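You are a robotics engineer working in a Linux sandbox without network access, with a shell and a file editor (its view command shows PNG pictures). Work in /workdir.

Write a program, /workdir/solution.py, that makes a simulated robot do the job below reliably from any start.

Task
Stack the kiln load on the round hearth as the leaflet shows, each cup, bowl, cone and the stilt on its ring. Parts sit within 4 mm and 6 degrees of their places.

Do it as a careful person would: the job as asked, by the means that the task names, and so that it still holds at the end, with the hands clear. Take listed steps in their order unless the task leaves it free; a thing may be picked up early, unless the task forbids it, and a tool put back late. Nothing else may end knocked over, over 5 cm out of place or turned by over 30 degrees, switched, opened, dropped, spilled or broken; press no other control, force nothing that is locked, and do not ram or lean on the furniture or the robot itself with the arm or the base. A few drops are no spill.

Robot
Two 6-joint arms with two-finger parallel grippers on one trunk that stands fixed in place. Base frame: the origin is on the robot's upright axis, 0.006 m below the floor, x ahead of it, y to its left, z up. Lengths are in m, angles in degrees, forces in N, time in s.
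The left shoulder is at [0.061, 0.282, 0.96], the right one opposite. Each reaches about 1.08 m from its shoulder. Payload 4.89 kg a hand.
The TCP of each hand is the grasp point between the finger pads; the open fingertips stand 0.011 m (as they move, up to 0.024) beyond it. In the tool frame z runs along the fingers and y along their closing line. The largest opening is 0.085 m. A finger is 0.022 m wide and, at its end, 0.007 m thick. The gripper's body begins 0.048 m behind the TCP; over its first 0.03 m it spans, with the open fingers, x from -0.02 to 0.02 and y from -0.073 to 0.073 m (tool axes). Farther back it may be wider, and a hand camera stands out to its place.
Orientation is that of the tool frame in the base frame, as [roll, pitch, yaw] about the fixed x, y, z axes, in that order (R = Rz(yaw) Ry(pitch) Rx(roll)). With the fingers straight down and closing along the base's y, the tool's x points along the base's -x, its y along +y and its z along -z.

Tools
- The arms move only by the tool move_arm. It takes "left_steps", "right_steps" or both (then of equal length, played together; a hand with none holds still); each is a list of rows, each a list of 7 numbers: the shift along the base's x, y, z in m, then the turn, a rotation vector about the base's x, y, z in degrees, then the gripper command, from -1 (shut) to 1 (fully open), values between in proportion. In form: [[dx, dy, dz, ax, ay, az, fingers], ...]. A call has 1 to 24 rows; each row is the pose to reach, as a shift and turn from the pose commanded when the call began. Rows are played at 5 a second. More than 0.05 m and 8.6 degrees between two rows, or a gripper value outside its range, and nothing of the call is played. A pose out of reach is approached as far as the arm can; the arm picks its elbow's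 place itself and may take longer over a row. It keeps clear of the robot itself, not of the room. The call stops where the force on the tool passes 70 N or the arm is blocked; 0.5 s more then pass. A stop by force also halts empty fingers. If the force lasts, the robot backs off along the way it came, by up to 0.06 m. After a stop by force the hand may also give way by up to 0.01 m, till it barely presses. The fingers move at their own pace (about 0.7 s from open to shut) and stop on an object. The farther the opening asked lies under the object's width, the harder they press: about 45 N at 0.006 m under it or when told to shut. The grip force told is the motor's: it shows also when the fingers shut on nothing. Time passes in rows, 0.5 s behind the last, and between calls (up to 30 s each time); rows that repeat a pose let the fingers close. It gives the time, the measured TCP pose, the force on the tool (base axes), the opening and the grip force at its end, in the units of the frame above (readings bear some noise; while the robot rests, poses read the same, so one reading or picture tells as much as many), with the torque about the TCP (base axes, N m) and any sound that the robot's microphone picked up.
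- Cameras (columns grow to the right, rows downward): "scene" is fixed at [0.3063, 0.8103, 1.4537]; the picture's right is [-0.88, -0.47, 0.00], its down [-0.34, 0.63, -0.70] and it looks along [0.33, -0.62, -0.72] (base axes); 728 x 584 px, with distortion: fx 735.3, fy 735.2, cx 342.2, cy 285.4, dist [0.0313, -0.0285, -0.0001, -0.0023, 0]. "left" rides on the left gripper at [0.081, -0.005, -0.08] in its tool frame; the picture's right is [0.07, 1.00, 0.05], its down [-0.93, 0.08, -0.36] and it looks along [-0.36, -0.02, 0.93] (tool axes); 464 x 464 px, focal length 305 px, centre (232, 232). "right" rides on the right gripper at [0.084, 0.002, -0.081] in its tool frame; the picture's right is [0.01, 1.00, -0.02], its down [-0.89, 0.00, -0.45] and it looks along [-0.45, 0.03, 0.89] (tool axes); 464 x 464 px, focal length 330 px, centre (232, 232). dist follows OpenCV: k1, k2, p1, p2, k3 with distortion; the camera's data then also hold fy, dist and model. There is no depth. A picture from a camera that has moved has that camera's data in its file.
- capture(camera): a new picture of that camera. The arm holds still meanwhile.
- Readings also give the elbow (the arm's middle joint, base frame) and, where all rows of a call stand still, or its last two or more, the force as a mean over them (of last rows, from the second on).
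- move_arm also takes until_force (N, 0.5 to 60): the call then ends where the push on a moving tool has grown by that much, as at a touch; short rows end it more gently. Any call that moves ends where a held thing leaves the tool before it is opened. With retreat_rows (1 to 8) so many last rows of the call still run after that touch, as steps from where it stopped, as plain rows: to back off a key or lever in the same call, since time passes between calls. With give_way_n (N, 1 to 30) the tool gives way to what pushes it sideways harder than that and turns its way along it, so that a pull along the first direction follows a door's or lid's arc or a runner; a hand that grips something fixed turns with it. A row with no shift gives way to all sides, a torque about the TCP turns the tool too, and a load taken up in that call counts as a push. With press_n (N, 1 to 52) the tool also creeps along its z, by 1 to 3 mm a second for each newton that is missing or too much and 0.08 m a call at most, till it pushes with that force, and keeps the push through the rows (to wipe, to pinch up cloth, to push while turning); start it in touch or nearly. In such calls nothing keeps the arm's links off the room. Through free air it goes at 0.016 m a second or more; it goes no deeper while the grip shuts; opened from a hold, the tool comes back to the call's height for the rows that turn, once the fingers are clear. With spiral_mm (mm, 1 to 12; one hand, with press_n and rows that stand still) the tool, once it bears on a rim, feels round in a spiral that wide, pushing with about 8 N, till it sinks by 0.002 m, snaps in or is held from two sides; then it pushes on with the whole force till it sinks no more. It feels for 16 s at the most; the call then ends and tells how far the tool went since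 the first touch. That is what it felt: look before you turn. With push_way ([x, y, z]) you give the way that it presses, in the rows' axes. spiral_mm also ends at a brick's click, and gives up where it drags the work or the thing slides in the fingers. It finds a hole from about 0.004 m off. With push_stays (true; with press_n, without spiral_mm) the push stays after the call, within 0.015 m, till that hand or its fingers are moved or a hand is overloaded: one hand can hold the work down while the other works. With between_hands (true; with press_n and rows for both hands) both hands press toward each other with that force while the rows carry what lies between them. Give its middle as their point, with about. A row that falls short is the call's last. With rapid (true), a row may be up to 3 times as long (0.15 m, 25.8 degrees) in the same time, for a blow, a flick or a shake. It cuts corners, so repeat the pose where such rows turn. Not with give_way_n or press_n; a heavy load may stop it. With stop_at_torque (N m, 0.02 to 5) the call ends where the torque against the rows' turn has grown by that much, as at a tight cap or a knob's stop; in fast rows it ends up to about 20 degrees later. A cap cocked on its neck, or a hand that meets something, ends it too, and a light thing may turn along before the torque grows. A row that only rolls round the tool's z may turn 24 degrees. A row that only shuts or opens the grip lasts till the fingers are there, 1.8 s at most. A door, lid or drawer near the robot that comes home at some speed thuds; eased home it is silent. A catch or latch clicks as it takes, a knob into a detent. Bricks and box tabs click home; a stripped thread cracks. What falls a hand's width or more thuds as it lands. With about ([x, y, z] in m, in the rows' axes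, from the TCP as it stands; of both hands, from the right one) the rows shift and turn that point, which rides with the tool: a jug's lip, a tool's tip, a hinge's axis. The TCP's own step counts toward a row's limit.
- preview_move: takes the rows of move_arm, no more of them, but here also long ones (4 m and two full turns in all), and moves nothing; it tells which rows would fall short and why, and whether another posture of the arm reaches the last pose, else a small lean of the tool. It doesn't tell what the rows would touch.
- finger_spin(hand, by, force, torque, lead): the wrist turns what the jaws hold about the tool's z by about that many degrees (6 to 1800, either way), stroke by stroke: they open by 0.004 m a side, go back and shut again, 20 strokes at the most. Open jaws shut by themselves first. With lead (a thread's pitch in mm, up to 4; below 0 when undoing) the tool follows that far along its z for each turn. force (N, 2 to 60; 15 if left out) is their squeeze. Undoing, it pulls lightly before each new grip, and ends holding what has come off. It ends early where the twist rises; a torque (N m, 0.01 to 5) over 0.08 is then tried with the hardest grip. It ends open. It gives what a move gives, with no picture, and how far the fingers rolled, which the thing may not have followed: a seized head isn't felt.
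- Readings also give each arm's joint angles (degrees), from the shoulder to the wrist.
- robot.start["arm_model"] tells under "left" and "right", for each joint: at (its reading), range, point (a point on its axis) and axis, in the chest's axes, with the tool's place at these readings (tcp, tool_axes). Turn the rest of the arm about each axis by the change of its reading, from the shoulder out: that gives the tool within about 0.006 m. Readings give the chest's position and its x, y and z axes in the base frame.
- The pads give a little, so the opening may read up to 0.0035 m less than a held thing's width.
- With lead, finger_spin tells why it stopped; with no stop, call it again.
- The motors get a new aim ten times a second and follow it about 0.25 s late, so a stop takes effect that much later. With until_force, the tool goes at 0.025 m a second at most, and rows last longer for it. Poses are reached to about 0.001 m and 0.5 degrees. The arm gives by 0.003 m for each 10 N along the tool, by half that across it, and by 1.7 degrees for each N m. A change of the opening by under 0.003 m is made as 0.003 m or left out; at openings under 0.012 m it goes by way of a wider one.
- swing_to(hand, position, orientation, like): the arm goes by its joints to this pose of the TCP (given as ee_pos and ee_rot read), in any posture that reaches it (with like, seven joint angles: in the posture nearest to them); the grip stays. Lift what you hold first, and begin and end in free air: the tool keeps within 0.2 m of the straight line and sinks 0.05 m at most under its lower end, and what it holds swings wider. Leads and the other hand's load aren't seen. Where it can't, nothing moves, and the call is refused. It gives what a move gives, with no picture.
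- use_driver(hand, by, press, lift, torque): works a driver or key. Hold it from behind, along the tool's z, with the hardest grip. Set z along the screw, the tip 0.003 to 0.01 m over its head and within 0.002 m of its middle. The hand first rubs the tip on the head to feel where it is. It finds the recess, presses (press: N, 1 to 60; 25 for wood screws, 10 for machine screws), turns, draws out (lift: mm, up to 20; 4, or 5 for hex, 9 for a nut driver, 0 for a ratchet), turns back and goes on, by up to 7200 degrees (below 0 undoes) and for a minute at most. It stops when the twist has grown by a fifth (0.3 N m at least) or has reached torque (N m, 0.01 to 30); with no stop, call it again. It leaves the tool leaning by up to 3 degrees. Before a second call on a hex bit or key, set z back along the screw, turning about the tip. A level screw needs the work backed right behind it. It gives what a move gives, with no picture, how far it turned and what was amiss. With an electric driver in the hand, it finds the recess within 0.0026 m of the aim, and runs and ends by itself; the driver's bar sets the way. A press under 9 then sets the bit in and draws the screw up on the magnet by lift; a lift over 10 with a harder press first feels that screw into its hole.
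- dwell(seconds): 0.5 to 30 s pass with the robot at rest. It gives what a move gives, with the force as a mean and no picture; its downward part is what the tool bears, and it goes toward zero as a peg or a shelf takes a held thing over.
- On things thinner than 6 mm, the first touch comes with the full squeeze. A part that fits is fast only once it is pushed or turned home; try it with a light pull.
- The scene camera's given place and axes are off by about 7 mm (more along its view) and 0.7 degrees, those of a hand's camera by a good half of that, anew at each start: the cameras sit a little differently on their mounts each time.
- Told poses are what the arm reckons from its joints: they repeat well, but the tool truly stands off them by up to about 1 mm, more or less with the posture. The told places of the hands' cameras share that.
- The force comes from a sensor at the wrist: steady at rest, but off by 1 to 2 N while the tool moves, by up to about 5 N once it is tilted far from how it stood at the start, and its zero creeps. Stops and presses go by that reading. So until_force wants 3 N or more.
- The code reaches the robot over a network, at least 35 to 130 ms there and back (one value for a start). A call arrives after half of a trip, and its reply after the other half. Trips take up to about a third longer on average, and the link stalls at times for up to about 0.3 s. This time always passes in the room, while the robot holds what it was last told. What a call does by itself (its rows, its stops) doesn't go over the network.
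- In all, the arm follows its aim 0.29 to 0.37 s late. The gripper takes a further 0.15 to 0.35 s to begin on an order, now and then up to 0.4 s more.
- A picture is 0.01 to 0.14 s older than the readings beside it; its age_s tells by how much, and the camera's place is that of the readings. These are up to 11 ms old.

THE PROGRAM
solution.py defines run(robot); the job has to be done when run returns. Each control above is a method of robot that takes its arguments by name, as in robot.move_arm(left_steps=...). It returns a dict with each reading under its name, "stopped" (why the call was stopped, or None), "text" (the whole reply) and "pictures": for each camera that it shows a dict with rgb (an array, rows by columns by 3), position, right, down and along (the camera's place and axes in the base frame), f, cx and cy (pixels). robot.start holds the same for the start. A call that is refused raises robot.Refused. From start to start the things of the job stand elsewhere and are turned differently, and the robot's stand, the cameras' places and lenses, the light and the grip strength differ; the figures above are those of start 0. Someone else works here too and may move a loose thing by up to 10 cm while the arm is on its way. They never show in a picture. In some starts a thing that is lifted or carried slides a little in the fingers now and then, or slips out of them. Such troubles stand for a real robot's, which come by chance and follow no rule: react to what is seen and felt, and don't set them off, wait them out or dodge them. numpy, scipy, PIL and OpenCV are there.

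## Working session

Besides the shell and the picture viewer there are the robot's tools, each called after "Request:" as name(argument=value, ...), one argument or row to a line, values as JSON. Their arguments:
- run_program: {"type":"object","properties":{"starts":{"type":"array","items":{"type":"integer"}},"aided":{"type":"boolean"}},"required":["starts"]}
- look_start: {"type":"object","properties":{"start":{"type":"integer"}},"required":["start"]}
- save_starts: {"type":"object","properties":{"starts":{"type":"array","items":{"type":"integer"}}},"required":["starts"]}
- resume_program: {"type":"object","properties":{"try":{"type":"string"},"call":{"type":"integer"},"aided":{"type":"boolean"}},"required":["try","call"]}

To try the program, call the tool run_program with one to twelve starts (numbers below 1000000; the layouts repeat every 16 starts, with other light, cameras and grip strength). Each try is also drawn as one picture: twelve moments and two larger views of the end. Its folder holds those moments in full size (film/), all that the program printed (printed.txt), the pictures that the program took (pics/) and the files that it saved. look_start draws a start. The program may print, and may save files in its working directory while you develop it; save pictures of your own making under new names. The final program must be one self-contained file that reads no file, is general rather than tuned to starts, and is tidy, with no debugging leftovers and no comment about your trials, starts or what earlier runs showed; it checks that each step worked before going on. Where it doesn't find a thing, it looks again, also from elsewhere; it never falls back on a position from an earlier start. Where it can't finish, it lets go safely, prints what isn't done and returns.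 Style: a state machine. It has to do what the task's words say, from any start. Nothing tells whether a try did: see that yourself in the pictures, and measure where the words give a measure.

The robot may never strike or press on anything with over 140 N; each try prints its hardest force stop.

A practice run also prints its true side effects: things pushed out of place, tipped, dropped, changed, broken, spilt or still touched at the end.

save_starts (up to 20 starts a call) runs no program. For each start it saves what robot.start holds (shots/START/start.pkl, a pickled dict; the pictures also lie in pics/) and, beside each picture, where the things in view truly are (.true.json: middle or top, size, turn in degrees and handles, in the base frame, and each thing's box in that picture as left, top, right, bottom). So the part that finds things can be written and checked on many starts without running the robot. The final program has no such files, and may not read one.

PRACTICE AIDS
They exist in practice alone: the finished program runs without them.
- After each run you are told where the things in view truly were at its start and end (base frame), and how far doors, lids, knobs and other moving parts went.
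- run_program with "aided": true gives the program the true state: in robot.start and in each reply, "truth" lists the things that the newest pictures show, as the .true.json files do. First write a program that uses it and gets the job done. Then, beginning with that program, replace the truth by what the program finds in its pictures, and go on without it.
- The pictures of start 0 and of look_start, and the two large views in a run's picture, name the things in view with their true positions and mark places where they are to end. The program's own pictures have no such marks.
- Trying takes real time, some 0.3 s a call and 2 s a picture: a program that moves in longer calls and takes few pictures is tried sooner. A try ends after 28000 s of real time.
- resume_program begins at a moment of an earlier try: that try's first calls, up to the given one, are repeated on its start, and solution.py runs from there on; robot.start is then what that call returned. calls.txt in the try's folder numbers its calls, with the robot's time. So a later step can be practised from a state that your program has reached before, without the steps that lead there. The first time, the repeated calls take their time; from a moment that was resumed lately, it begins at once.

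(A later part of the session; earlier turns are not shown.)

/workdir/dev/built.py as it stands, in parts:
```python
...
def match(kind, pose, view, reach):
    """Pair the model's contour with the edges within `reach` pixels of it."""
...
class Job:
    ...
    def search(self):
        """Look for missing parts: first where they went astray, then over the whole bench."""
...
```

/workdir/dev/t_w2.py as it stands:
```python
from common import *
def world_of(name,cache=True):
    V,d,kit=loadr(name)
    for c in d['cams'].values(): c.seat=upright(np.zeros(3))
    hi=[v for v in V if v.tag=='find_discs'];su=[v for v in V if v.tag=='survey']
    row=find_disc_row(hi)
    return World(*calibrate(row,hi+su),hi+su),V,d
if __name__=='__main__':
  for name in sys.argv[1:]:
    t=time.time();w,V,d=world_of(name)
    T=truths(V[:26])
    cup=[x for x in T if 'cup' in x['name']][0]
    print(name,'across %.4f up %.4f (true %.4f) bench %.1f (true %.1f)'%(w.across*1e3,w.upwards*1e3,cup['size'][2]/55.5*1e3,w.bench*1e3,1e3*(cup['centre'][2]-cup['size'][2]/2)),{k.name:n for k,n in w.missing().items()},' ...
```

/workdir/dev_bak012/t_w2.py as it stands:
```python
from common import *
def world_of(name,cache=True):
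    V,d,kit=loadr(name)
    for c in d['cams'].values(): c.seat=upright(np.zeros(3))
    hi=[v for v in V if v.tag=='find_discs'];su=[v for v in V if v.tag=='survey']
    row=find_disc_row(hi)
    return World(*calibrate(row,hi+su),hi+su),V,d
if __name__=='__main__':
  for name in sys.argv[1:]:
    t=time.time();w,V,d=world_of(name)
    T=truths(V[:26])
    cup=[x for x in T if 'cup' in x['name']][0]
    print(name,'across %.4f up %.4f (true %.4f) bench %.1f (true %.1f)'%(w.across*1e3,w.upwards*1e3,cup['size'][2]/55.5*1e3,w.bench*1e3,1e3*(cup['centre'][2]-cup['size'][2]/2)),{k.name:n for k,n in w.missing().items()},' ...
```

View /workdir/dev/a.png

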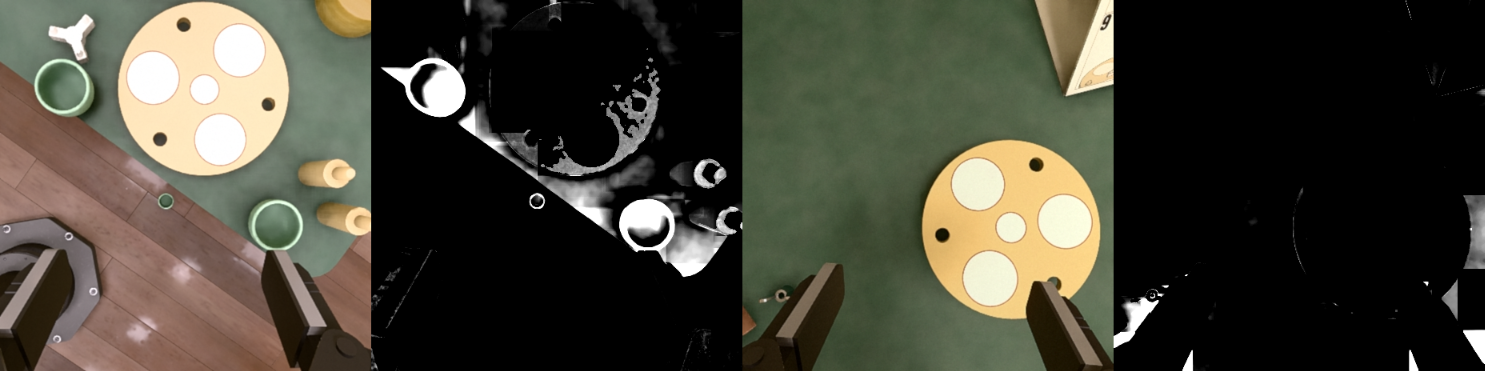

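```bash
cd /workdir/runs; python3 - <<'E'
import glob,re,collections,numpy as np
Q=collections.defaultdict(list)
for f in glob.glob('01[2-5]*/log.txt')+['016_start0/log.txt','016_start9/log.txt']:
    st=''
    for l in open(f):
        m=re.match(r' *[\d.]+ ([A-Z_]{5,}) (\w+)?',l)
        if m: st=m.group(1)
        if 'fit drift' in l: Q[st,'moved' if f[:3]=='016' and float(l.split()[0])>560 else ''].append(float(re.search(r'q([\d.]+)',l).group(1)))
for k,v in Q.items(): print(k,len(v),np.histogram(v,[0,.001,.2,.3,.4,.5,.6,.7,.8,1.01])[0])
E
cat ../dev/t_srch.py
```

```text
('SET_DOWN', '') 556 [ 17   0   0   0   0   0   1   6 532]
('CHECK', '') 549 [  0   0   0   0   0   0   0   2 547]
('INSPECT_LEVEL', '') 69 [ 0  0  0  0  0  0  0  0 69]
('SET_DOWN', 'moved') 23 [ 0 14  1  0  0  0  0  0  8]
('CHECK', 'moved') 16 [ 0 13  0  0  0  0  0  0  3]
('INSPECT_LEVEL', 'moved') 2 [0 2 0 0 0 0 0 0 0]
from t_w2 import *
def restore(w,info):
    w.loose=[Part(w.kit[n],Pose(*p)) for n,p in info['loose']]
    st=[Part(w.kit[n],Pose(*p)) for n,p in info['stacked'][1:]]
    for sl in w.slots:
        sl.part=first_of(p for p in st if p.kind is sl.kind)
        if sl.part: st.remove(sl.part)
if __name__=='__main__':
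  for name in sys.argv[1:]:
    w,V,d=world_of(name);S=[i for i,v in enumerate(V) if v.tag=='search'];print(name,{k.name:n for k,n in w.missing().items()})
    for i in S[::2]:
        restore(w,V[i].info);b=list(w.loose);t=time.time();w.take_stock(V[i:i+2],True)
        print('  ',i,'%.1fs'%(time.time()-t),'+',[(p.kind.name,p.middle.round(3).tolist(),round(tilt_of(p.pose))) for p in w.loose if p not in b],'-',[p.kind.name for p in b if p not in w.loose],'missing',[k.name for k in w.missing()],flush=True)
    del w,V,d
```

```bash
cd /workdir && ls dev && cat dev/build.sh && wc -l dev/p*.py && cat dev/p1_arm.py
```

```text
W
a.png
b.png
build.sh
built.py
cal0.pkl
cal1.pkl
cal10.pkl
cal12.pkl
cal14.pkl
cal2.pkl
cal3.pkl
cal4.pkl
cal8.pkl
collect.py
collect2.py
common.py
debug.py
ed.py
lib0.py
m0.png
m1.png
m2.png
m3.png
mont.py
p1_arm.py
p2_view.py
p3_shape.py
p4_world.py
p5_plan.py
p6_job.py
sheet.py
sol_009.py
summ.py
t_a.py
t_c4.py
t_cache.py
t_cal.py
t_col.py
t_col2.py
t_det.py
t_det2.py
t_disc.py
t_fall.py
t_g.py
t_leaf.py
t_leaf2.py
t_leaf3.py
t_lean.py
t_maps.py
t_mk.py
t_mkw.py
t_plan.py
t_prof.py
t_rect.py
t_res.py
t_res2.py
t_roll.py
t_route.py
t_row.py
t_set.py
t_shs.py
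t_slide.py
t_sp.py
t_sp2.py
t_spots.py
t_srch.py
t_st.py
t_st2.py
t_stand.py
t_surv.py
t_up.py
t_w2.py
t_why.py
t_why2.py
t_why3.py
t_world.py
w10.pkl
w12.pkl
w13.pkl
w15.pkl
w9.pkl
x1.py
x_drop.py
x_shelf.py
#!/bin/bash
cd /workdir/dev
if [ "$1" = final ]; then cat p[0-9]_*.py > ../solution.py; else cat p[0-9]_*.py debug.py $1 > ../solution.py; fi
python3 -m py_compile ../solution.py && wc -l ../solution.py
   277 dev/p1_arm.py
   198 dev/p2_view.py
   443 dev/p3_shape.py
   374 dev/p4_world.py
   468 dev/p5_plan.py
   524 dev/p6_job.py
  2284 total
import copy
import math
from collections import Counter, namedtuple
from enum import Enum, auto
from functools import lru_cache
from itertools import combinations, product

import cv2
import numpy as np
from scipy.optimize import least_squares
from scipy.spatial.transform import Rotation

# --------------------------------------------------------------------------
# Geometry
# --------------------------------------------------------------------------

HANDS = ("left", "right")
SIDE = {"left": 1.0, "right": -1.0}
OTHER = {"left": "right", "right": "left"}
UP = np.array([0.0, 0.0, 1.0])

Pose = namedtuple("Pose", "p R")


def norm(v):
    return float(np.linalg.norm(v))


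def unit(v):
    return v / np.maximum(np.linalg.norm(v, axis=-1, keepdims=True), 1e-12)


def wrap(angle, period=360.0):
    return (angle + period / 2) % period - period / 2


def heading(angle):
    return np.array([math.cos(math.radians(angle)), math.sin(math.radians(angle)), 0.0])


def azimuth(v):
    return math.degrees(math.atan2(v[1], v[0]))


def turn(rotvec):
    """Rotation matrix of a rotation vector in degrees."""
    return cv2.Rodrigues(np.radians(np.asarray(rotvec, float)))[0]


def turn_between(R0, R1):
    return Rotation.from_matrix(R1 @ R0.T).as_rotvec(degrees=True)


def turn_onto(a, b):
    """Shortest rotation that takes the unit vector a to b."""
    axis = np.cross(a, b)
    return turn(unit(axis) * math.degrees(math.atan2(norm(axis), a @ b)))


def angle_between(a, b):
    return math.degrees(math.atan2(norm(np.cross(a, b)), a @ b))


def tool_axes(yaw, lean, roll=0.0):
    """Fingers down, leaning towards the heading yaw; unrolled, the camera is on that side."""
    return (turn(UP * yaw) @ turn([0, -lean, 0]) @ np.diag([1.0, -1.0, -1.0])
            @ turn(UP * roll))


def upright(p, yaw=0.0):
    return Pose(np.asarray(p, float), turn(UP * yaw))


def toppled(yaw, tilt, roll=0.0):
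    """Axes of a part whose top has tipped towards the heading yaw."""
    return turn(UP * yaw) @ turn([0, tilt, 0]) @ turn(UP * roll)


def yaw_of(pose):
    return azimuth(pose.R[:, 0])


def tilt_of(pose):
    return angle_between(pose.R[:, 2], UP)


def is_fallen(pose):
    return tilt_of(pose) > 10


def apart(p, q):
    """Distance seen from above."""
    return np.linalg.norm((p - q)[..., :2], axis=-1)


def compose(a, b):
    return Pose(a.p + a.R @ b.p, a.R @ b.R)


def inverse(pose):
    return Pose(-pose.R.T @ pose.p, pose.R.T)


def placed(points, pose):
    return pose.p + points @ pose.R.T


def shifted(pose, by):
    return Pose(pose.p + by, pose.R)


def at_height(pose, z):
    return Pose(np.array([pose.p[0], pose.p[1], z]), pose.R)


def blend(a, b, s):
    return Pose(a.p + s * (b.p - a.p), turn(s * turn_between(a.R, b.R)) @ a.R)


# --------------------------------------------------------------------------
# Arm kinematics and motion
# --------------------------------------------------------------------------

UPPER_ARM, FOREARM, WRIST_OFFSET, WRIST_LINK, TOOL_LENGTH = 0.425, 0.392, 0.134, 0.1, 0.242
JOINT_LOW = np.array([-120.0, -40.0, 9.0, -60.0, 25.0, -171.0])
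JOINT_HIGH = np.array([120.0, 106.0, 155.0, 267.0, 155.0, 171.0])
FULL_OPENING = 0.085


def shoulder(hand):
    return np.array([0.06, 0.42 * SIDE[hand], 0.96])


def joints_for(hand, pose, flipped=False, slack=0.0):
    """The six joint angles for a pose, or None if it is not comfortably within reach.

    In the flipped posture the wrist stands above a level tool instead of below it.
    """
    side, z = SIDE[hand], pose.R[:, 2]
    wrist = pose.p - TOOL_LENGTH * z - shoulder(hand)
    if norm(wrist[:2]) < 0.22:
        return None
    plane = azimuth(wrist) + side * math.degrees(math.asin(WRIST_OFFSET / norm(wrist[:2])))
    out, across = heading(plane), heading(plane + 90)
    j5 = math.acos(np.clip(-side * z @ across, -1, 1)) * (-1 if flipped else 1)
    link = unit(np.cross(z, across)) * (-1 if flipped else 1)
    r, h = (wrist - WRIST_LINK * link) @ out, (wrist - WRIST_LINK * link)[2]
    bend = (r * r + h * h - UPPER_ARM ** 2 - FOREARM ** 2) / (2 * UPPER_ARM * FOREARM)
    if abs(bend) > 1:
        return None
    j3 = math.acos(bend)
    j2 = math.atan2(r, h) - math.atan2(FOREARM * math.sin(j3), UPPER_ARM + FOREARM * bend)
    j4 = math.degrees(j2 + j3 - math.atan2(link @ out, link[2])) + 90
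    j6 = -side * math.atan2(np.cross(-link, pose.R[:, 0]) @ z, -link @ pose.R[:, 0])
    q = np.array([-side * plane, math.degrees(j2), math.degrees(j3), wrap(j4 - 105) + 105,
                  math.degrees(j5), math.degrees(j6)])
    folded = np.array([*q[:4], abs(q[4]), q[5]])
    return q if np.all((folded >= JOINT_LOW - slack) & (folded <= JOINT_HIGH + slack)) else None


def arm_chain(hand, q):
    """Elbow, end of the forearm, the two wrist centres, and the tool's pose."""
    side = SIDE[hand]
    out, across = heading(-side * q[0]), heading(90 - side * q[0])

    def slanted(angle):
        return out * math.sin(math.radians(angle)) + UP * math.cos(math.radians(angle))

    elbow = shoulder(hand) + UPPER_ARM * slanted(q[1])
    forearm_end = elbow + FOREARM * slanted(q[1] + q[2])
    first_wrist = forearm_end - side * WRIST_OFFSET * across
    link = slanted(q[1] + q[2] - q[3] + 90)
    wrist = first_wrist + WRIST_LINK * link
    j5 = math.radians(q[4])
    z = np.cross(across, link) * math.sin(j5) - side * across * math.cos(j5)
    x = turn(-side * q[5] * z) @ -link
    tool = Pose(wrist + TOOL_LENGTH * z, np.column_stack([x, np.cross(z, x), z]))
    return elbow, forearm_end, first_wrist, wrist, tool


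class Setback(Exception):
    """A step did not go as planned."""


class Arm:
    """One arm: its latest readings and its basic moves."""

    ROW_SHIFT, ROW_TURN = 0.045, 8.0

    def __init__(self, robot, hand):
        self.robot, self.hand = robot, hand
        self.read(robot.start)
        self.opening = FULL_OPENING
        picture = robot.start["pictures"][hand]
        axes = np.column_stack([picture["right"], picture["down"], picture["along"]])
        self.mount = Pose(self.pose.R.T @ (np.array(picture["position"]) - self.pose.p),
                          self.pose.R.T @ axes)

    def read(self, reply):
        def value(name):
            return np.array(reply[self.hand + "_" + name], float)

        self.pose = Pose(value("ee_pos"),
                         Rotation.from_euler("xyz", value("ee_rot"), degrees=True).as_matrix())
        self.force = value("force")
        self.width = float(value("width"))
        self.squeeze = float(value("grasp_force"))
        self.joints = np.delete(value("joint angles"), 2)
        self.stopped = reply["stopped"]

    @property
    def flipped(self):
        return self.joints[4] < 0

    def play(self, poses, **options):
        """Send poses as rows. Returns False if the arm was stopped or fell short."""
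        grip = float(np.clip(2 * self.opening / FULL_OPENING - 1, -1, 1))
        aim = self.pose
        for first in range(0, len(poses), 24):
            batch = poses[first:first + 24]
            rows = [[*map(float, pose.p - aim.p), *map(float, turn_between(aim.R, pose.R)), grip]
                    for pose in batch]
            self.read(self.robot.move_arm(**{self.hand + "_steps": rows}, **options))
            aim = batch[-1]
            if (self.stopped or norm(aim.p - self.pose.p) > 0.012
                    or norm(turn_between(aim.R, self.pose.R)) > 5):
                return False
        return True

    def rows_along(self, path, pace=1.0):
        """Rows that follow a chain of poses from the present one, easing in and out."""
        chain = [self.pose, *path]
        lengths = [max(norm(b.p - a.p) / self.ROW_SHIFT,
                       norm(turn_between(a.R, b.R)) / self.ROW_TURN, 1e-6) / pace
                   for a, b in zip(chain, chain[1:])]
        marks = np.concatenate([[0], np.cumsum(lengths)])
        steps = np.array([0.5, *[1.0] * max(0, math.ceil(marks[-1] - 1.2)), 0.55, 0.15])
        rows = []
        for done in np.cumsum(steps) / steps.sum() * marks[-1]:
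            i = min(np.searchsorted(marks, done), len(lengths)) - 1
            rows.append(blend(chain[i], chain[i + 1], (done - marks[i]) / lengths[i]))
        return rows + [chain[-1]]

    def move(self, *path, pace=1.0, **options):
        return self.play(self.rows_along(path, pace), **options)

    def joint_path(self, goal):
        """Poses from here to a goal along which no joint passes its end."""
        joints = joints_for(self.hand, goal, self.flipped, slack=3.5)
        if joints is None:
            raise Setback("a pose is out of reach")
        change = joints - self.joints
        count = 2 + int(max(apart(goal.p, self.pose.p) / 0.03, np.abs(change).max() / 8))
        between = [at_height(arm_chain(self.hand, self.joints + s * change)[-1],
                             self.pose.p[2] + s * (goal.p[2] - self.pose.p[2]))
                   for s in np.arange(1, count) / count]
        return [self.pose, *between, goal]

    def swing(self, pose, flipped):
        """Change between the plain and the flipped posture."""
        self.read(self.robot.swing_to(
            hand=self.hand, position=pose.p.tolist(),
            orientation=Rotation.from_matrix(pose.R).as_euler("xyz", degrees=True).tolist(),
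            like=np.insert(joints_for(self.hand, pose, flipped), 2, 0).tolist()))

    def set_opening(self, opening):
        self.opening = float(np.clip(opening, 0, FULL_OPENING))
        self.play([self.pose] * 2)

    def faces(self, tool, point):
        """Whether the camera has a point well in view from a tool pose."""
        camera = compose(tool, self.mount)
        return angle_between(camera.R[:, 2], point - camera.p) < 26

    def camera_over(self, point, R, distance):
        """The tool pose with axes R whose camera looks at a point from a distance."""
        return Pose(point - R @ (self.mount.p + distance * self.mount.R[:, 2]), R)
```

```bash
cd /workdir && cat dev/p2_view.py dev/p3_shape.py
```

```text
# --------------------------------------------------------------------------
# Pictures
# --------------------------------------------------------------------------

def fingertip_reach(opening):
    """How far the fingertips stand beyond the TCP at an opening."""
    return math.sqrt(0.0575 ** 2 - (opening / 2 - 0.0057) ** 2) - 0.033


def finger_blocks(opening):
    """Each finger as convex blocks, each given by eight corners in the tool frame."""
    half, tip = opening / 2, fingertip_reach(opening)
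    knuckle = 0.055 + 0.018 * math.sin(opening / FULL_OPENING * math.pi / 2)
    sections = [(tip, 0.011, half, half + 0.0075),
                (tip - 0.019, 0.011, half, half + 0.009),
                (tip - 0.036, 0.012, half, half + 0.018),
                (tip - 0.050, 0.019, half, half + 0.031),
                (-0.060, 0.020, 0.012, knuckle),
                (-0.085, 0.020, 0.0, knuckle - 0.005)]
    return [np.array([[sign * x, side * y, z] for z, x, inner, outer in pair
                      for y in (inner, outer) for sign in (-1, 1)])
            for side in (-1, 1) for pair in zip(sections, sections[1:])]


def ramp(x, low, high):
    return np.clip((x - low) / (high - low), 0, 1)


def sample(image, pixels):
    """Interpolated values of an image at an array of (column, row) places."""
    flat = np.zeros((-(-pixels[..., 0].size // 256) * 256 + 256, 2), np.float32)
    flat[:pixels[..., 0].size] = pixels.reshape(-1, 2)
    values = cv2.remap(image, flat.reshape(-1, 256, 2), None, cv2.INTER_LINEAR,
                       borderMode=cv2.BORDER_REPLICATE)
    values = values.reshape(len(flat), -1)[:pixels[..., 0].size]
    return values.reshape(pixels.shape[:-1] + image.shape[2:])


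def stamp(mask, pixels, value):
    cv2.fillConvexPoly(mask, cv2.convexHull(pixels.clip(-3000, 3000).astype(np.int32)), value)


def square(size):
    return np.ones((size, size), np.uint8)


def standing_out(grey, size, smoothing, contrast):
    """How clearly each pixel is lighter than its surroundings within a size (0 to 1)."""
    level = np.log(cv2.medianBlur(grey.astype(np.float32), smoothing) + 8)
    return ramp(cv2.morphologyEx(level, cv2.MORPH_TOPHAT, square(size)), 0.1, contrast)


class Camera:
    """What is learnt about a hand's camera: its seat on the bracket and its colour cast."""

    def __init__(self):
        self.seat = upright(np.zeros(3))
        self.felt, self.white = np.array([-0.2, -0.14]), np.zeros(2)

    def learn_felt(self, views):
        tints = np.vstack([view.tint[::4, ::4].reshape(-1, 2) for view in views])
        green = tints[(tints[:, 0] < -0.05) & (tints[:, 1] < 0.08)]
        if len(green) > 500:
            self.felt = np.median(green, axis=0)

    def learn_white(self, views, points):
        pairs = [(view, view.project(points)) for view in views if view.camera is self]
        self.white = np.median(np.vstack([sample(view.tint, pixels)[view.shows(pixels)]
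                                          for view, pixels in pairs]), axis=0)


class View:
    """A picture from a hand's camera, with its geometry and maps of what it shows."""

    def __init__(self, picture, camera, tool, opening):
        self.camera, self.tool = camera, tool
        self.told = Pose(np.array(picture["position"], float),
                         np.column_stack([picture["right"], picture["down"], picture["along"]]))
        self.focal = picture["f"]
        self.centre = np.array([picture["cx"], picture["cy"]]) - 0.5
        self.rgb = cv2.GaussianBlur(np.asarray(picture["rgb"], np.float32), (0, 0), 0.6)
        self.maps = {}
        sight = np.ones(self.rgb.shape[:2], np.uint8)
        for block in finger_blocks(opening):
            if block[:, 2].min() > -0.07:
                stamp(sight, self.project(tool.p + block @ tool.R.T), 0)
        self.sight = cv2.erode(sight, square(7), borderType=cv2.BORDER_CONSTANT, borderValue=0)

    def colour(self, name):
        """How well each pixel fits a colour of the kit (0 to 255)."""
        def tan():
            return ramp(warm, 0.12, 0.24) * ramp(warm - cool, 0.18, 0.32) * ramp(warm, 0.9, 0.7)

        def greenish():
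            return ramp(warm, 0.33, 0.22) * ramp(cool, 0.2, 0.1)

        def green_lump():
            glazed = greenish() * ramp((self.camera.white - self.tint).sum(axis=2), 0.07, 0.14)
            dull = np.median(green[glazed >= min(0.9, glazed.max())])
            return glazed * standing_out(np.where(glazed > 0.5, green, green.clip(0, dull)), 55, 5, 0.3)

        def felt():
            tinted = ramp(np.hypot(warm, cool), 0.22, 0.12) * ramp(green, 25, 40)
            usual = np.median(green[tinted >= min(0.9, tinted.max())])
            return tinted * ramp(green, 1.5 * usual + 12, 1.3 * usual + 10)

        recipes = {
            "blue": lambda: ramp(cool - 0.5 * warm.clip(0), 0.08, 0.2) * ramp(warm, 0.25, 0.15),
            "tan": tan,
            "red": lambda: ramp(warm, 0.5, 0.7) * ramp(warm - cool, 0.45, 0.7),
            "pink": lambda: ramp(warm, 0.3, 0.5) * ramp(warm + cool, 0.42, 0.65),
            "white": lambda: (ramp(warm, 0.03, 0.09) * ramp(cool, -0.08, -0.02)
                              * ramp(warm - cool, 0.45, 0.33) * ramp(green, 110, 150)),
            "green rim": lambda: standing_out(green, 15, 1, 0.25) * greenish(),
            "green lump": green_lump,
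            "tan lump": lambda: standing_out(green, 55, 5, 0.3) * tan(),
            "felt": felt,
            "line": lambda: 1.5 * cv2.GaussianBlur(
                ramp(cv2.morphologyEx(green, cv2.MORPH_BLACKHAT, square(5)), 6, 25), (0, 0), 1.2),
        }
        if name not in self.maps:
            warm, cool = np.moveaxis(self.tint - self.camera.felt, 2, 0)
            green = self.rgb[..., 1]
            self.maps[name] = (255 * recipes[name]().clip(0, 1)).astype(np.uint8)
        return self.maps[name]

    @property
    def tint(self):
        return np.log((self.rgb[..., ::2] + 8) / (self.rgb[..., 1:2] + 8))

    @property
    def edge_field(self):
        """Edge strength and direction, as a vector at twice the gradient's angle."""
        if "edges" not in self.maps:
            level = 22 * np.sqrt(self.rgb + 8)
            dx, dy = (cv2.Sobel(level, cv2.CV_32F, *order) / 4 for order in ((1, 0), (0, 1)))
            field = np.dstack([(dx * dx - dy * dy).sum(axis=2), 2 * (dx * dy).sum(axis=2)])
            power = (dx * dx + dy * dy).sum(axis=2)
            field /= (0.5 * (power + cv2.dilate(power, square(3))) + 200)[..., None]
            self.maps["edges"] = cv2.GaussianBlur(field, (0, 0), 0.8)
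        return self.maps["edges"]

    @property
    def eye(self):
        return placed(self.camera.seat.p, self.told)

    @property
    def axes(self):
        return self.told.R @ self.camera.seat.R

    def without(self, bodies):
        """The same picture with some bodies, each given by its corners, blanked out."""
        rest = copy.copy(self)
        free = np.ones_like(self.sight)
        for corners in bodies:
            if ((corners - self.eye) @ self.axes[:, 2]).min() > 0.01:
                stamp(free, self.project(corners), 0)
        rest.sight = self.sight & cv2.erode(free, square(5))
        return rest

    def project(self, points):
        local = (points - self.eye) @ self.axes
        return self.centre + self.focal * local[..., :2] / np.maximum(local[..., 2:], 0.01)

    def on_level(self, pixels, z):
        """The points at height z that are seen at these pixels."""
        rays = (np.asarray(pixels) - self.centre) / self.focal @ self.axes[:, :2].T + self.axes[:, 2]
        return self.eye + rays * (z - self.eye[2]) / np.minimum(rays[..., 2:], -1e-3)

    def shows(self, pixels):
        return sample(self.sight, pixels) > 0

    def normals(self, points, tangents):
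        """Pixels of contour points, and the directions across the contour there."""
        pixels = self.project(points)
        along = unit(self.project(points + 1e-4 * tangents) - pixels)
        return pixels, np.stack([along[..., 1], -along[..., 0]], axis=-1)

    def edges_near(self, pixels, normals, reach, lines=False):
        """Offset and strength of the likeliest edge, or thin dark line, along each normal."""
        steps = np.arange(-reach - 2, reach + 2.01, 0.5)
        strip = sample(self.rgb, pixels[:, None] + steps[:, None] * normals[:, None])
        if lines:
            grey = strip[..., :2].mean(axis=2)
            response = (grey[:, :-6] + grey[:, 6:]) / 2 - grey[:, 3:-3]
            response -= 0.25 * np.abs(grey[:, :-6] - grey[:, 6:]).clip(20) - 5
        else:
            strip = 22 * np.sqrt(strip + 8)
            response = np.linalg.norm(strip[:, 5:-1] - strip[:, 1:-5], axis=2)
        before, here, after = response[:, :-2], response[:, 1:-1], response[:, 2:]
        steps = steps[4:-4]
        worth = np.where((here >= before) & (here > after), np.sqrt(here.clip(0, 60)), 0)
        pick = np.arange(len(pixels)), (worth / (1 + (steps / reach) ** 2)).argmax(axis=1)
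        bend = np.minimum(before[pick] + after[pick] - 2 * here[pick], -1e-6)
        fine = np.clip(0.25 * (before[pick] - after[pick]) / bend, -0.25, 0.25)
        return steps[pick[1]] + fine, worth[pick] ** 2


# --------------------------------------------------------------------------
# The kit. Proportions are in kit units of about a millimetre; how long a unit
# is across and upwards is measured at run time.
# --------------------------------------------------------------------------

RING_CIRCLE, RING_RADIUS, MIDDLE_RING_RADIUS = 52.0, 25.9, 14.55
PIN_CIRCLE, HOLE_RADIUS, PIN_RADIUS, PIN_LENGTH, PEG_LENGTH = 66.0, 6.7, 5.6, 19.8, 10.0
DISC_RADIUS = {"hearth": 94.4, "shelf": 85.0}
HEARTH_HEIGHT, SHELF_THICKNESS = 30.0, 9.8


def polygon(radius, z, sides=32, x=0.0, y=0.0, first=0.0):
    angles = np.radians(first) + np.arange(sides) * 2 * np.pi / sides
    return np.column_stack([x + radius * np.cos(angles), y + radius * np.sin(angles),
                            np.full(sides, float(z))])


def revolved(profile, **options):
    return np.array([polygon(max(radius, 0.01), z, **options) for radius, z in profile])


class Shape:
    """A mesh of stacked polygons, which tells the edges that show from a viewpoint."""

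    def __init__(self, lofts):
        starts, ends, normals, triangles = [], [], [], []
        for rings in lofts:
            ahead = np.roll(rings, -1, axis=1)
            faces = unit(np.cross(ahead[:-1] - rings[1:], ahead[1:] - rings[:-1]))
            starts += [rings[1:-1], rings[:-1]]
            ends += [ahead[1:-1], rings[1:]]
            normals += [np.stack([faces[:-1], faces[1:]], axis=2),
                        np.stack([np.roll(faces, 1, axis=1), faces], axis=2)]
            triangles += [np.stack([rings[:-1], ahead[:-1], ahead[1:]], axis=2),
                          np.stack([rings[:-1], ahead[1:], rings[1:]], axis=2)]
        self.starts = np.vstack([a.reshape(-1, 3) for a in starts])
        self.spans = np.vstack([a.reshape(-1, 3) for a in ends]) - self.starts
        self.sides = np.vstack([a.reshape(-1, 2, 3) for a in normals])
        self.sharp = (self.sides[:, 0] * self.sides[:, 1]).sum(axis=1) < 0.5
        self.triangles = np.vstack([a.reshape(-1, 3, 3) for a in triangles])

    def hidden(self, eye, points):
        corners = self.triangles - eye
        corners = corners[np.linalg.det(corners) < -1e-10]
        shares = np.einsum("pk,tkc->ptc", points - eye, np.linalg.inv(corners), optimize=True)
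        return ((shares.min(axis=2) > 0) & (shares.sum(axis=2) > 1 + 0.004 / norm(eye))).any(axis=1)

    def contour(self, eye, count=120):
        """Evenly spread points on the visible outlines and creases, with their tangents."""
        facing = np.einsum("esk,ek->es", self.sides, eye - self.starts) > 0
        shown = (facing[:, 0] != facing[:, 1]) | (self.sharp & facing.all(axis=1))
        starts, spans = self.starts[shown], self.spans[shown]
        lengths = np.linalg.norm(np.cross(spans, unit(eye - starts)), axis=1)
        marks = np.cumsum(lengths)
        wanted = (np.arange(count) + 0.5) / count * marks[-1]
        edge = np.searchsorted(marks, wanted)
        points = starts[edge] + spans[edge] * ((marks[edge] - wanted) / lengths[edge])[:, None]
        visible = ~self.hidden(eye, points)
        return points[visible], unit(spans[edge])[visible]


class Kind:
    """A sort of small part. Its frame lies in the middle of its foot, z along its axis.

    colour: the colour map in which it shows, and points that show it from any side.
    fallen: the colour map in which it shows when it has fallen, and the tilts it may rest at.
    bulk:   (radius, top) of cylinders that enclose it.
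    grip:   (width, height, distance from the axis) of where the pads take it.
    period: degrees after which it looks the same, 0 if it is round.
    sure:   the quality of fit from which it counts as found; rounded rims give faint edges.
    face:   what shows of it from above, if its sides are lost in its own shadow then.
    """

    def __init__(self, name, scale, lofts, colour, fallen, bulk, grip, period=0, sure=0.72, face=None):
        self.name, self.period, self.sure = name, period, sure
        self.shape = Shape([rings * scale for rings in lofts])
        self.face = Shape([rings * scale for rings in face]) if face else self.shape
        self.colour, self.probes = colour[0], np.vstack(colour[1:]) * scale
        self.fallen_colour, *self.tilts = fallen
        self.bulk = np.array(bulk) * scale[1:]
        self.corners = np.vstack([polygon(radius, z, 12) for radius, z in [(self.bulk[0, 0], 0), *self.bulk]])
        self.radius, self.height = self.bulk.max(axis=0)
        self.skin = np.vstack([np.unique(self.shape.starts, axis=0), 0 * UP, self.height * UP])
        self.width, self.grip_height, self.grip_offset = np.array(grip) * scale[[0, 2, 0]]
        self.middle = UP * self.height / 2

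    def contour(self, eye):
        points, tangents = (self.face if unit(eye)[2] > 0.55 else self.shape).contour(eye)
        return points, tangents, np.zeros(len(points), bool)


class Disc:
    """The hearth or a shelf. Its frame lies in the middle of its top, x towards a peg or hole."""

    period, sure = 120, 0.65
    middle = np.zeros(3)

    def __init__(self, name, scale):
        self.name = name
        self.radius = DISC_RADIUS[name] * scale[0]
        self.height = (SHELF_THICKNESS if name == "shelf" else HEARTH_HEIGHT) * scale[2]
        self.width = self.height
        self.bulk = [(self.radius, 0.0)]
        self.corners = self.skin = np.vstack([polygon(self.radius, 0), polygon(self.radius, -self.height)])
        circles = [(0, 0, DISC_RADIUS[name], 48, False), (0, 0, MIDDLE_RING_RADIUS, 20, True)]
        circles += [(RING_CIRCLE, angle, RING_RADIUS, 36, True) for angle in (60, 180, 300)]
        if name == "shelf":
            circles += [(PIN_CIRCLE, angle, HOLE_RADIUS, 8, False) for angle in (0, 120, 240)]
        self.points = scale * np.vstack([distance * heading(angle) + polygon(radius, 0, count)
< truncated lines 310-347 >
...cale), prop("tall prop", 87.8), prop("short prop", 74.1),
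        Kind("cup", scale, [revolved(cup)], colour=("blue", polygon(16, 50, 8)), fallen=("blue", 89, 180),
             bulk=[(20.6, 55.5)], grip=(40.5, 41, 0), sure=0.64),
        Kind("bowl", scale, [revolved(bowl)], colour=("green rim", polygon(23, 33.5, 12)),
             fallen=("green lump", 72, 86, 180), bulk=[(24.7, 33.7)], grip=(48.6, 26, 0), sure=0.64),
        Kind("pot", scale, [revolved(pot)], colour=("red", polygon(22, 20, 8)), fallen=("red", 90, 108, 180),
             bulk=[(27.3, 28), (21, 43.6)], grip=(54, 19, 0), sure=0.64),
        Kind("cone", scale, cone, colour=("pink", polygon(1.5, 20, 3), polygon(1, 27, 2)),
             fallen=("pink", 94, 108), bulk=[(11.1, 13.3), (7.5, 43.4)], grip=(22, 8, 0), period=360),
        Kind("stilt", scale, stilt, colour=("white", polygon(8, 10, 12)), fallen=("white", 90, 180),
             bulk=[(24.7, 15.6)], grip=(9.2, 5, 20), period=120, sure=0.64, face=stilt_top),
    ]
    return {kind.name: kind for kind in kinds}


# --------------------------------------------------------------------------
# Fitting models to pictures
# --------------------------------------------------------------------------

Sighting = namedtuple("Sighting", "kind pose quality")
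Match = namedtuple("Match", "points pixels normals offsets weights")
FAIR_FIT, GOOD_FIT = 0.45, 0.55


def freedoms(shifts=(), turns=()):
    """Ways in which a fit may move a model: about 3 mm along, or 6 degrees about, each axis."""
    return np.array([[*(0.003 * axis), 0, 0, 0] for axis in shifts]
                    + [[0, 0, 0, *(6.0 * axis)] for axis in turns])


def sliding(kind, pose, height_free=False):
    return freedoms(np.eye(3)[:2 + height_free], [UP] if kind.period or is_fallen(pose) else [])


def outline(kind, pose, view):
    points, tangents, lines = kind.contour((view.eye - pose.p) @ pose.R)
    return placed(points, pose), tangents @ pose.R.T, lines


def in_sight(kind, pose, view, share=0.8):
    return view.shows(view.project(placed(kind.corners, pose))).mean() > share


def pixel_size(pose, views):
    return min(norm(view.eye - pose.p) / view.focal for view in views)


def match(kind, pose, view, reach):
    """Pair the model's contour with the edges within `reach` pixels of it."""
    points, tangents, lines = outline(kind, pose, view)
    pixels, normals = view.normals(points, tangents)
    offsets, strengths = view.edges_near(pixels, normals, reach)
    weights = ramp(strengths, 5, 16)
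    if lines.any():
        offsets[lines], strengths = view.edges_near(pixels[lines], normals[lines], reach, lines=True)
        weights[lines] = ramp(strengths, 1, 6)
    shown = view.shows(pixels)
    return Match(*(values[shown] for values in (points, pixels, normals, offsets, weights)))


def fit(kind, pose, views, moves, reaches=(3.5, 2.5, 2)):
    """Refine a pose on the edges. The quality is the share of the contour that is borne out."""
    quality = 0.0
    blur = max(1.0, 0.0007 / pixel_size(pose, views))
    for reach in blur * np.array(reaches):
        pivot = placed(kind.middle, pose)
        matches = [match(kind, pose, view, reach) for view in views]
        if sum(len(m.points) for m in matches) < 20:
            return Sighting(kind, pose, 0.0)
        slopes = []
        for view, m in zip(views, matches):
            motion = moves[:, None, :3] + np.cross(np.radians(moves[:, None, 3:]), m.points - pivot)
            change = (view.project(m.points + 0.01 * motion) - m.pixels) / 0.01
            slopes.append((change * m.normals).sum(axis=2).T)
        slopes = np.vstack(slopes)
        offsets = np.concatenate([m.offsets for m in matches])
        weights = np.concatenate([m.weights for m in matches])
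        step = np.zeros(len(moves))
        for spread in (reach / 2, reach / 3, 0.6 * blur, 0.5 * blur):
            weighted = slopes.T * weights / (1 + ((offsets - slopes @ step) / spread) ** 2)
            step = np.linalg.solve(weighted @ slopes + np.eye(len(moves)), weighted @ offsets)
        shift, spin = (step @ moves)[:3], turn((step @ moves)[3:])
        pose = Pose(pivot + shift + spin @ (pose.p - pivot), spin @ pose.R)
        quality = float(np.mean(weights * ramp(np.abs(offsets - slopes @ step) / blur, 1.5, 0.8)))
    return Sighting(kind, pose, quality)


def lattice(radius, step, axes=np.eye(3)[:2]):
    """Shifts on a square grid within a circle."""
    ticks = np.arange(-int(radius / step), int(radius / step) + 1) * step
    grid = np.stack(np.meshgrid(ticks, ticks), axis=-1).reshape(-1, 2)
    return grid[np.linalg.norm(grid, axis=1) <= radius + 1e-9] @ axes


def best_poses(kind, poses, shifts, views, count=1):
    """Of all poses under all shifts, those whose contours lie best on the pictures' edges."""
    ranked = []
    for pose in poses:
        score = np.zeros(len(shifts))
        for view in views:
            points, tangents, lines = outline(kind, pose, view)
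            nx, ny = view.normals(points, tangents)[1].T
            pixels = view.project(points + shifts[:, None])
            field = sample(view.edge_field, pixels)
            support = field[..., 0] * (nx * nx - ny * ny) + field[..., 1] * 2 * nx * ny
            if lines.any():
                support[:, lines] = sample(view.colour("line"), pixels[:, lines]) / 255
            score += (support * view.shows(pixels)).mean(axis=1)
        for _ in range(max(1, count // len(poses))):
            best = shifts[score.argmax()]
            ranked.append((score.max(), shifted(pose, best)))
            score[np.linalg.norm(shifts - best, axis=1) < 0.003] = -1
    return [pose for _, pose in sorted(ranked, key=lambda entry: -entry[0])[:count]]


def best_fit(kind, poses, views, moves):
    return max((fit(kind, pose, views, moves) for pose in poses), key=lambda seen: seen.quality)


def locate(kind, pose, views, radius, any_yaw=False, height_free=False):
    """Find a thing within a radius of a pose. It takes a clearly better fit to put it elsewhere."""
    yaws = np.linspace(0, kind.period, 24, endpoint=False) if any_yaw and kind.period else [0]
    poses = [Pose(pose.p, turn(UP * yaw) @ pose.R) for yaw in yaws]
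    poses = best_poses(kind, poses, lattice(radius, 2 * pixel_size(pose, views)), views, count=3)
    moves = sliding(kind, pose, height_free)
    here, elsewhere = fit(kind, pose, views, moves), best_fit(kind, poses, views, moves)
    return elsewhere if elsewhere.quality > here.quality + (0 if any_yaw else 0.1) else here


def resting(kind, axes, point):
    """The pose with these axes that rests on a point, with its middle above it."""
    pose = Pose(point - axes @ kind.middle, axes)
    return shifted(pose, UP * (point[2] - placed(kind.skin, pose)[:, 2].min()))


def locate_fallen(kind, point, views):
    """Find a fallen part near a point of a surface; it counts for a bit less than a standing one."""
    rolls = range(0, kind.period or 1, 60)
    poses = [resting(kind, toppled(yaw, tilt, roll), point) for tilt, roll in product(kind.tilts, rolls)
             for yaw in range(0, 360 if tilt < 180 else kind.period or 1, 10)]
    found = []
    for pose in best_poses(kind, poses, lattice(0.025, 0.0025), views, count=6):
        seen = fit(kind, pose, views, sliding(kind, pose), (5, 3.5))
        turns = np.eye(3) if kind.period else [UP, seen.pose.R[:, 1]]
        seen = fit(kind, seen.pose, views, freedoms(np.eye(3), turns), (4, 3, 2.5, 2))
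        settled = resting(kind, seen.pose.R, np.append(placed(kind.middle, seen.pose)[:2], point[2]))
        if (seen.pose.p - settled.p)[2] < 0.004:
            seen = fit(kind, settled, views, sliding(kind, pose))
        found.append(seen._replace(quality=0.94 * seen.quality))
    return max(found, key=lambda seen: seen.quality)


def colour_scores(kind, feet, views, fallen=False):
    """How well a part at each of these places would account for the colours seen there."""
    colour, probes, reach = kind.colour, kind.probes, kind.radius
    if fallen:
        colour, reach = kind.fallen_colour, max(kind.radius, kind.height / 2)
        probes = polygon(0.2 * kind.radius, min(kind.radius, kind.height), 4)
    halo = polygon(reach + 0.009, probes[:, 2].mean(), 6)
    total, seen = np.zeros(len(feet)), np.zeros(len(feet))
    for view in views:
        near = view.shows(view.project(feet + probes.mean(axis=0)))
        pixels = view.project(feet[near, None] + np.vstack([probes, halo]))
        values = sample(cv2.dilate(view.colour(colour), square(3)), pixels) / 255
        shown = view.shows(pixels[:, :len(probes)]).all(axis=1)
        total[near] += shown * (values[:, :len(probes)].mean(axis=1) - 0.6 * values[:, len(probes):].mean(axis=1))
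        seen[near] += shown
    return total / np.maximum(seen, 1)


def peaks(places, scores, least, spacing, most):
    found = []
    scores = scores.copy()
    while len(scores) and len(found) < most and scores.max() > least:
        crest = (apart(places, places[scores.argmax()]) < spacing / 2) & (scores > scores.max() - 0.1)
        found.append(np.array([*places[crest, :2].mean(axis=0), places[scores.argmax(), 2]]))
        scores[apart(places, found[-1]) < spacing] = 0
    return found


def nearest_views(kind, pose, views, count=3):
    showing = [view for view in views if in_sight(kind, pose, view)]
    return sorted(showing, key=lambda view: norm(view.eye - pose.p))[:count]


def detect_standing(kind, feet, views):
    """Fits of a kind at those of the places where its colour shows."""
    found = []
    for foot in peaks(feet, colour_scores(kind, feet, views), 0.4, 0.02, 14):
        chosen = nearest_views(kind, upright(foot), views)
        if chosen:
            found.append(locate(kind, upright(foot), chosen, 0.009, any_yaw=True))
    return found


def round_patches(view):
    """The large, bright, round patches in a picture taken from above: pixel and roundness."""
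    level, cell, half = view.eye[2] - 0.5, 0.003, 130
    middle = view.on_level(view.centre, level)
    ticks = np.arange(-half, half + 1) * cell
    ground = middle + np.stack([*np.meshgrid(ticks, ticks), np.zeros((len(ticks),) * 2)], axis=-1)
    red = cv2.GaussianBlur(np.log(sample(view.rgb[..., 0], view.project(ground)) + 20), (0, 0), 1)
    dx, dy = (cv2.Sobel(red, cv2.CV_32F, *order) for order in ((1, 0), (0, 1)))
    size = np.sqrt(dx * dx + dy * dy + 0.25)
    best = np.zeros_like(red)
    for radius in range(19, 52):
        x, y = np.meshgrid(*[np.arange(-radius - 1, radius + 2.0)] * 2)
        ring = ramp(np.abs(np.hypot(x, y) - radius), 1, 0)
        ring /= -ring.sum() * radius
        best = np.maximum(best, cv2.filter2D(dx / size, -1, x * ring, borderType=cv2.BORDER_CONSTANT)
                          + cv2.filter2D(dy / size, -1, y * ring, borderType=cv2.BORDER_CONSTANT))
    ground, best = ground.reshape(-1, 3), best.ravel()
    return [(view.project(p), best[apart(ground, p) < 0.01].max())
            for p in peaks(ground, best, 0.55, 0.08, 5)]


def find_disc_row(views):
    """Rough middles of the right shelf, the hearth and the left shelf, or None."""
    patches = [(view, *patch) for view in views for patch in round_patches(view)]
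    if len(patches) < 4:
        return None
    roundness = np.array([patch[2] for patch in patches])

    def spots(z):
        return np.array([view.on_level(pixel, z) for view, pixel, _ in patches])

    def agreement(z):
        return ramp(apart(spots(z)[:, None], spots(z)), 0.04, 0).sum() - len(patches)

    level = max(np.arange(0.55, 1.0, 0.004), key=agreement)
    if agreement(level) < 1:
        return None
    discs = sorted(peaks(spots(level), roundness, 0, 0.1, 8), key=lambda p: p[1])
    rows = [row for row in combinations(discs, 3)
            if all(0.16 < apart(row[1], end) < 0.42 for end in row[::2])
            and angle_between(row[1] - row[0], row[2] - row[1]) < 50]
    return max(rows, default=None,
               key=lambda row: sum(roundness[apart(spots(level), p) < 0.06].max() for p in row))


def adjust(discs, across, sightings):
    """Fit the discs' poses, the kit's size and the cameras' seats to all pictures at once.

    sightings: (view, index of the disc, its model points in kit units, Match).
    """
    cameras = list(dict.fromkeys(view.camera for view, *_ in sightings))
    seat_spread = np.tile([0.005] * 3 + [0.4] * 3, len(cameras))

    def unpack(x):
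        for camera, trim in zip(cameras, x[13:].reshape(-1, 6)):
            camera.seat = Pose(trim[:3].copy(), turn(trim[3:]))
        return [upright(row[:3], row[3]) for row in x[:12].reshape(3, 4)], x[12]

    def misfit(x):
        poses, size = unpack(x)
        errors = [m.weights * (((view.project(placed(points * size, poses[i])) - m.pixels)
                                * m.normals).sum(axis=1) - m.offsets)
                  for view, i, points, m in sightings]
        return np.concatenate([*errors, x[13:] / seat_spread])

    first = np.concatenate([*([*disc.p, yaw_of(disc)] for disc in discs), [across], 0 * seat_spread])
    sizes = np.concatenate([np.tile([0.001] * 3 + [1], 3), [1e-5], seat_spread / 4])
    return unpack(least_squares(misfit, first, x_scale=sizes, loss="soft_l1", f_scale=0.4, max_nfev=25).x)


def calibrate(row, views):
    """From rough middles: the three discs' poses and the length of a kit unit across."""
    names = ("shelf", "hearth", "shelf")

    def sight(across, i, view, radius):
        disc = Disc(names[i], np.full(3, across))
        return locate(disc, upright(row[i]), [view], radius, any_yaw=True, height_free=True)

    pairs = [(i, view) for i, view in product(range(3), views)
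             if view.shows(view.project(row[i] + polygon(0.07, 0, 8))).mean() > 0.8]
    if {i for i, _ in pairs} != {0, 1, 2}:
        return None
    closest = min(pairs, key=lambda pair: apart(pair[1].eye, row[pair[0]]) + (pair[0] == 1))
    trials = [(sight(across, *closest, 0.016), across) for across in np.arange(0.82e-3, 1.32e-3, 0.05e-3)]
    seen, across = max(trials, key=lambda trial: trial[0].quality)
    across *= (closest[1].eye - row[closest[0]])[2] / (closest[1].eye - seen.pose.p)[2]
    discs, sightings = [None] * 3, []
    for i, view in pairs:
        seen = sight(across, i, view, 0.02)
        yaw = yaw_of(discs[i] or seen.pose)
        yaw += wrap(yaw_of(seen.pose) - yaw, Disc.period)
        seen = fit(seen.kind, upright(seen.pose.p, yaw), [view], sliding(seen.kind, seen.pose, True))
        if seen.quality > GOOD_FIT:
            m = match(seen.kind, seen.pose, view, 2)
            sightings.append((view, i, placed(m.points, inverse(seen.pose)) / across, m))
            discs[i] = seen.pose
    counts = Counter(view.camera for view in {view for view, *_ in sightings})
    if any(disc is None for disc in discs) or len(counts) < 2 or min(counts.values()) < 5:
        return None
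    return adjust(discs, across, sightings)
```

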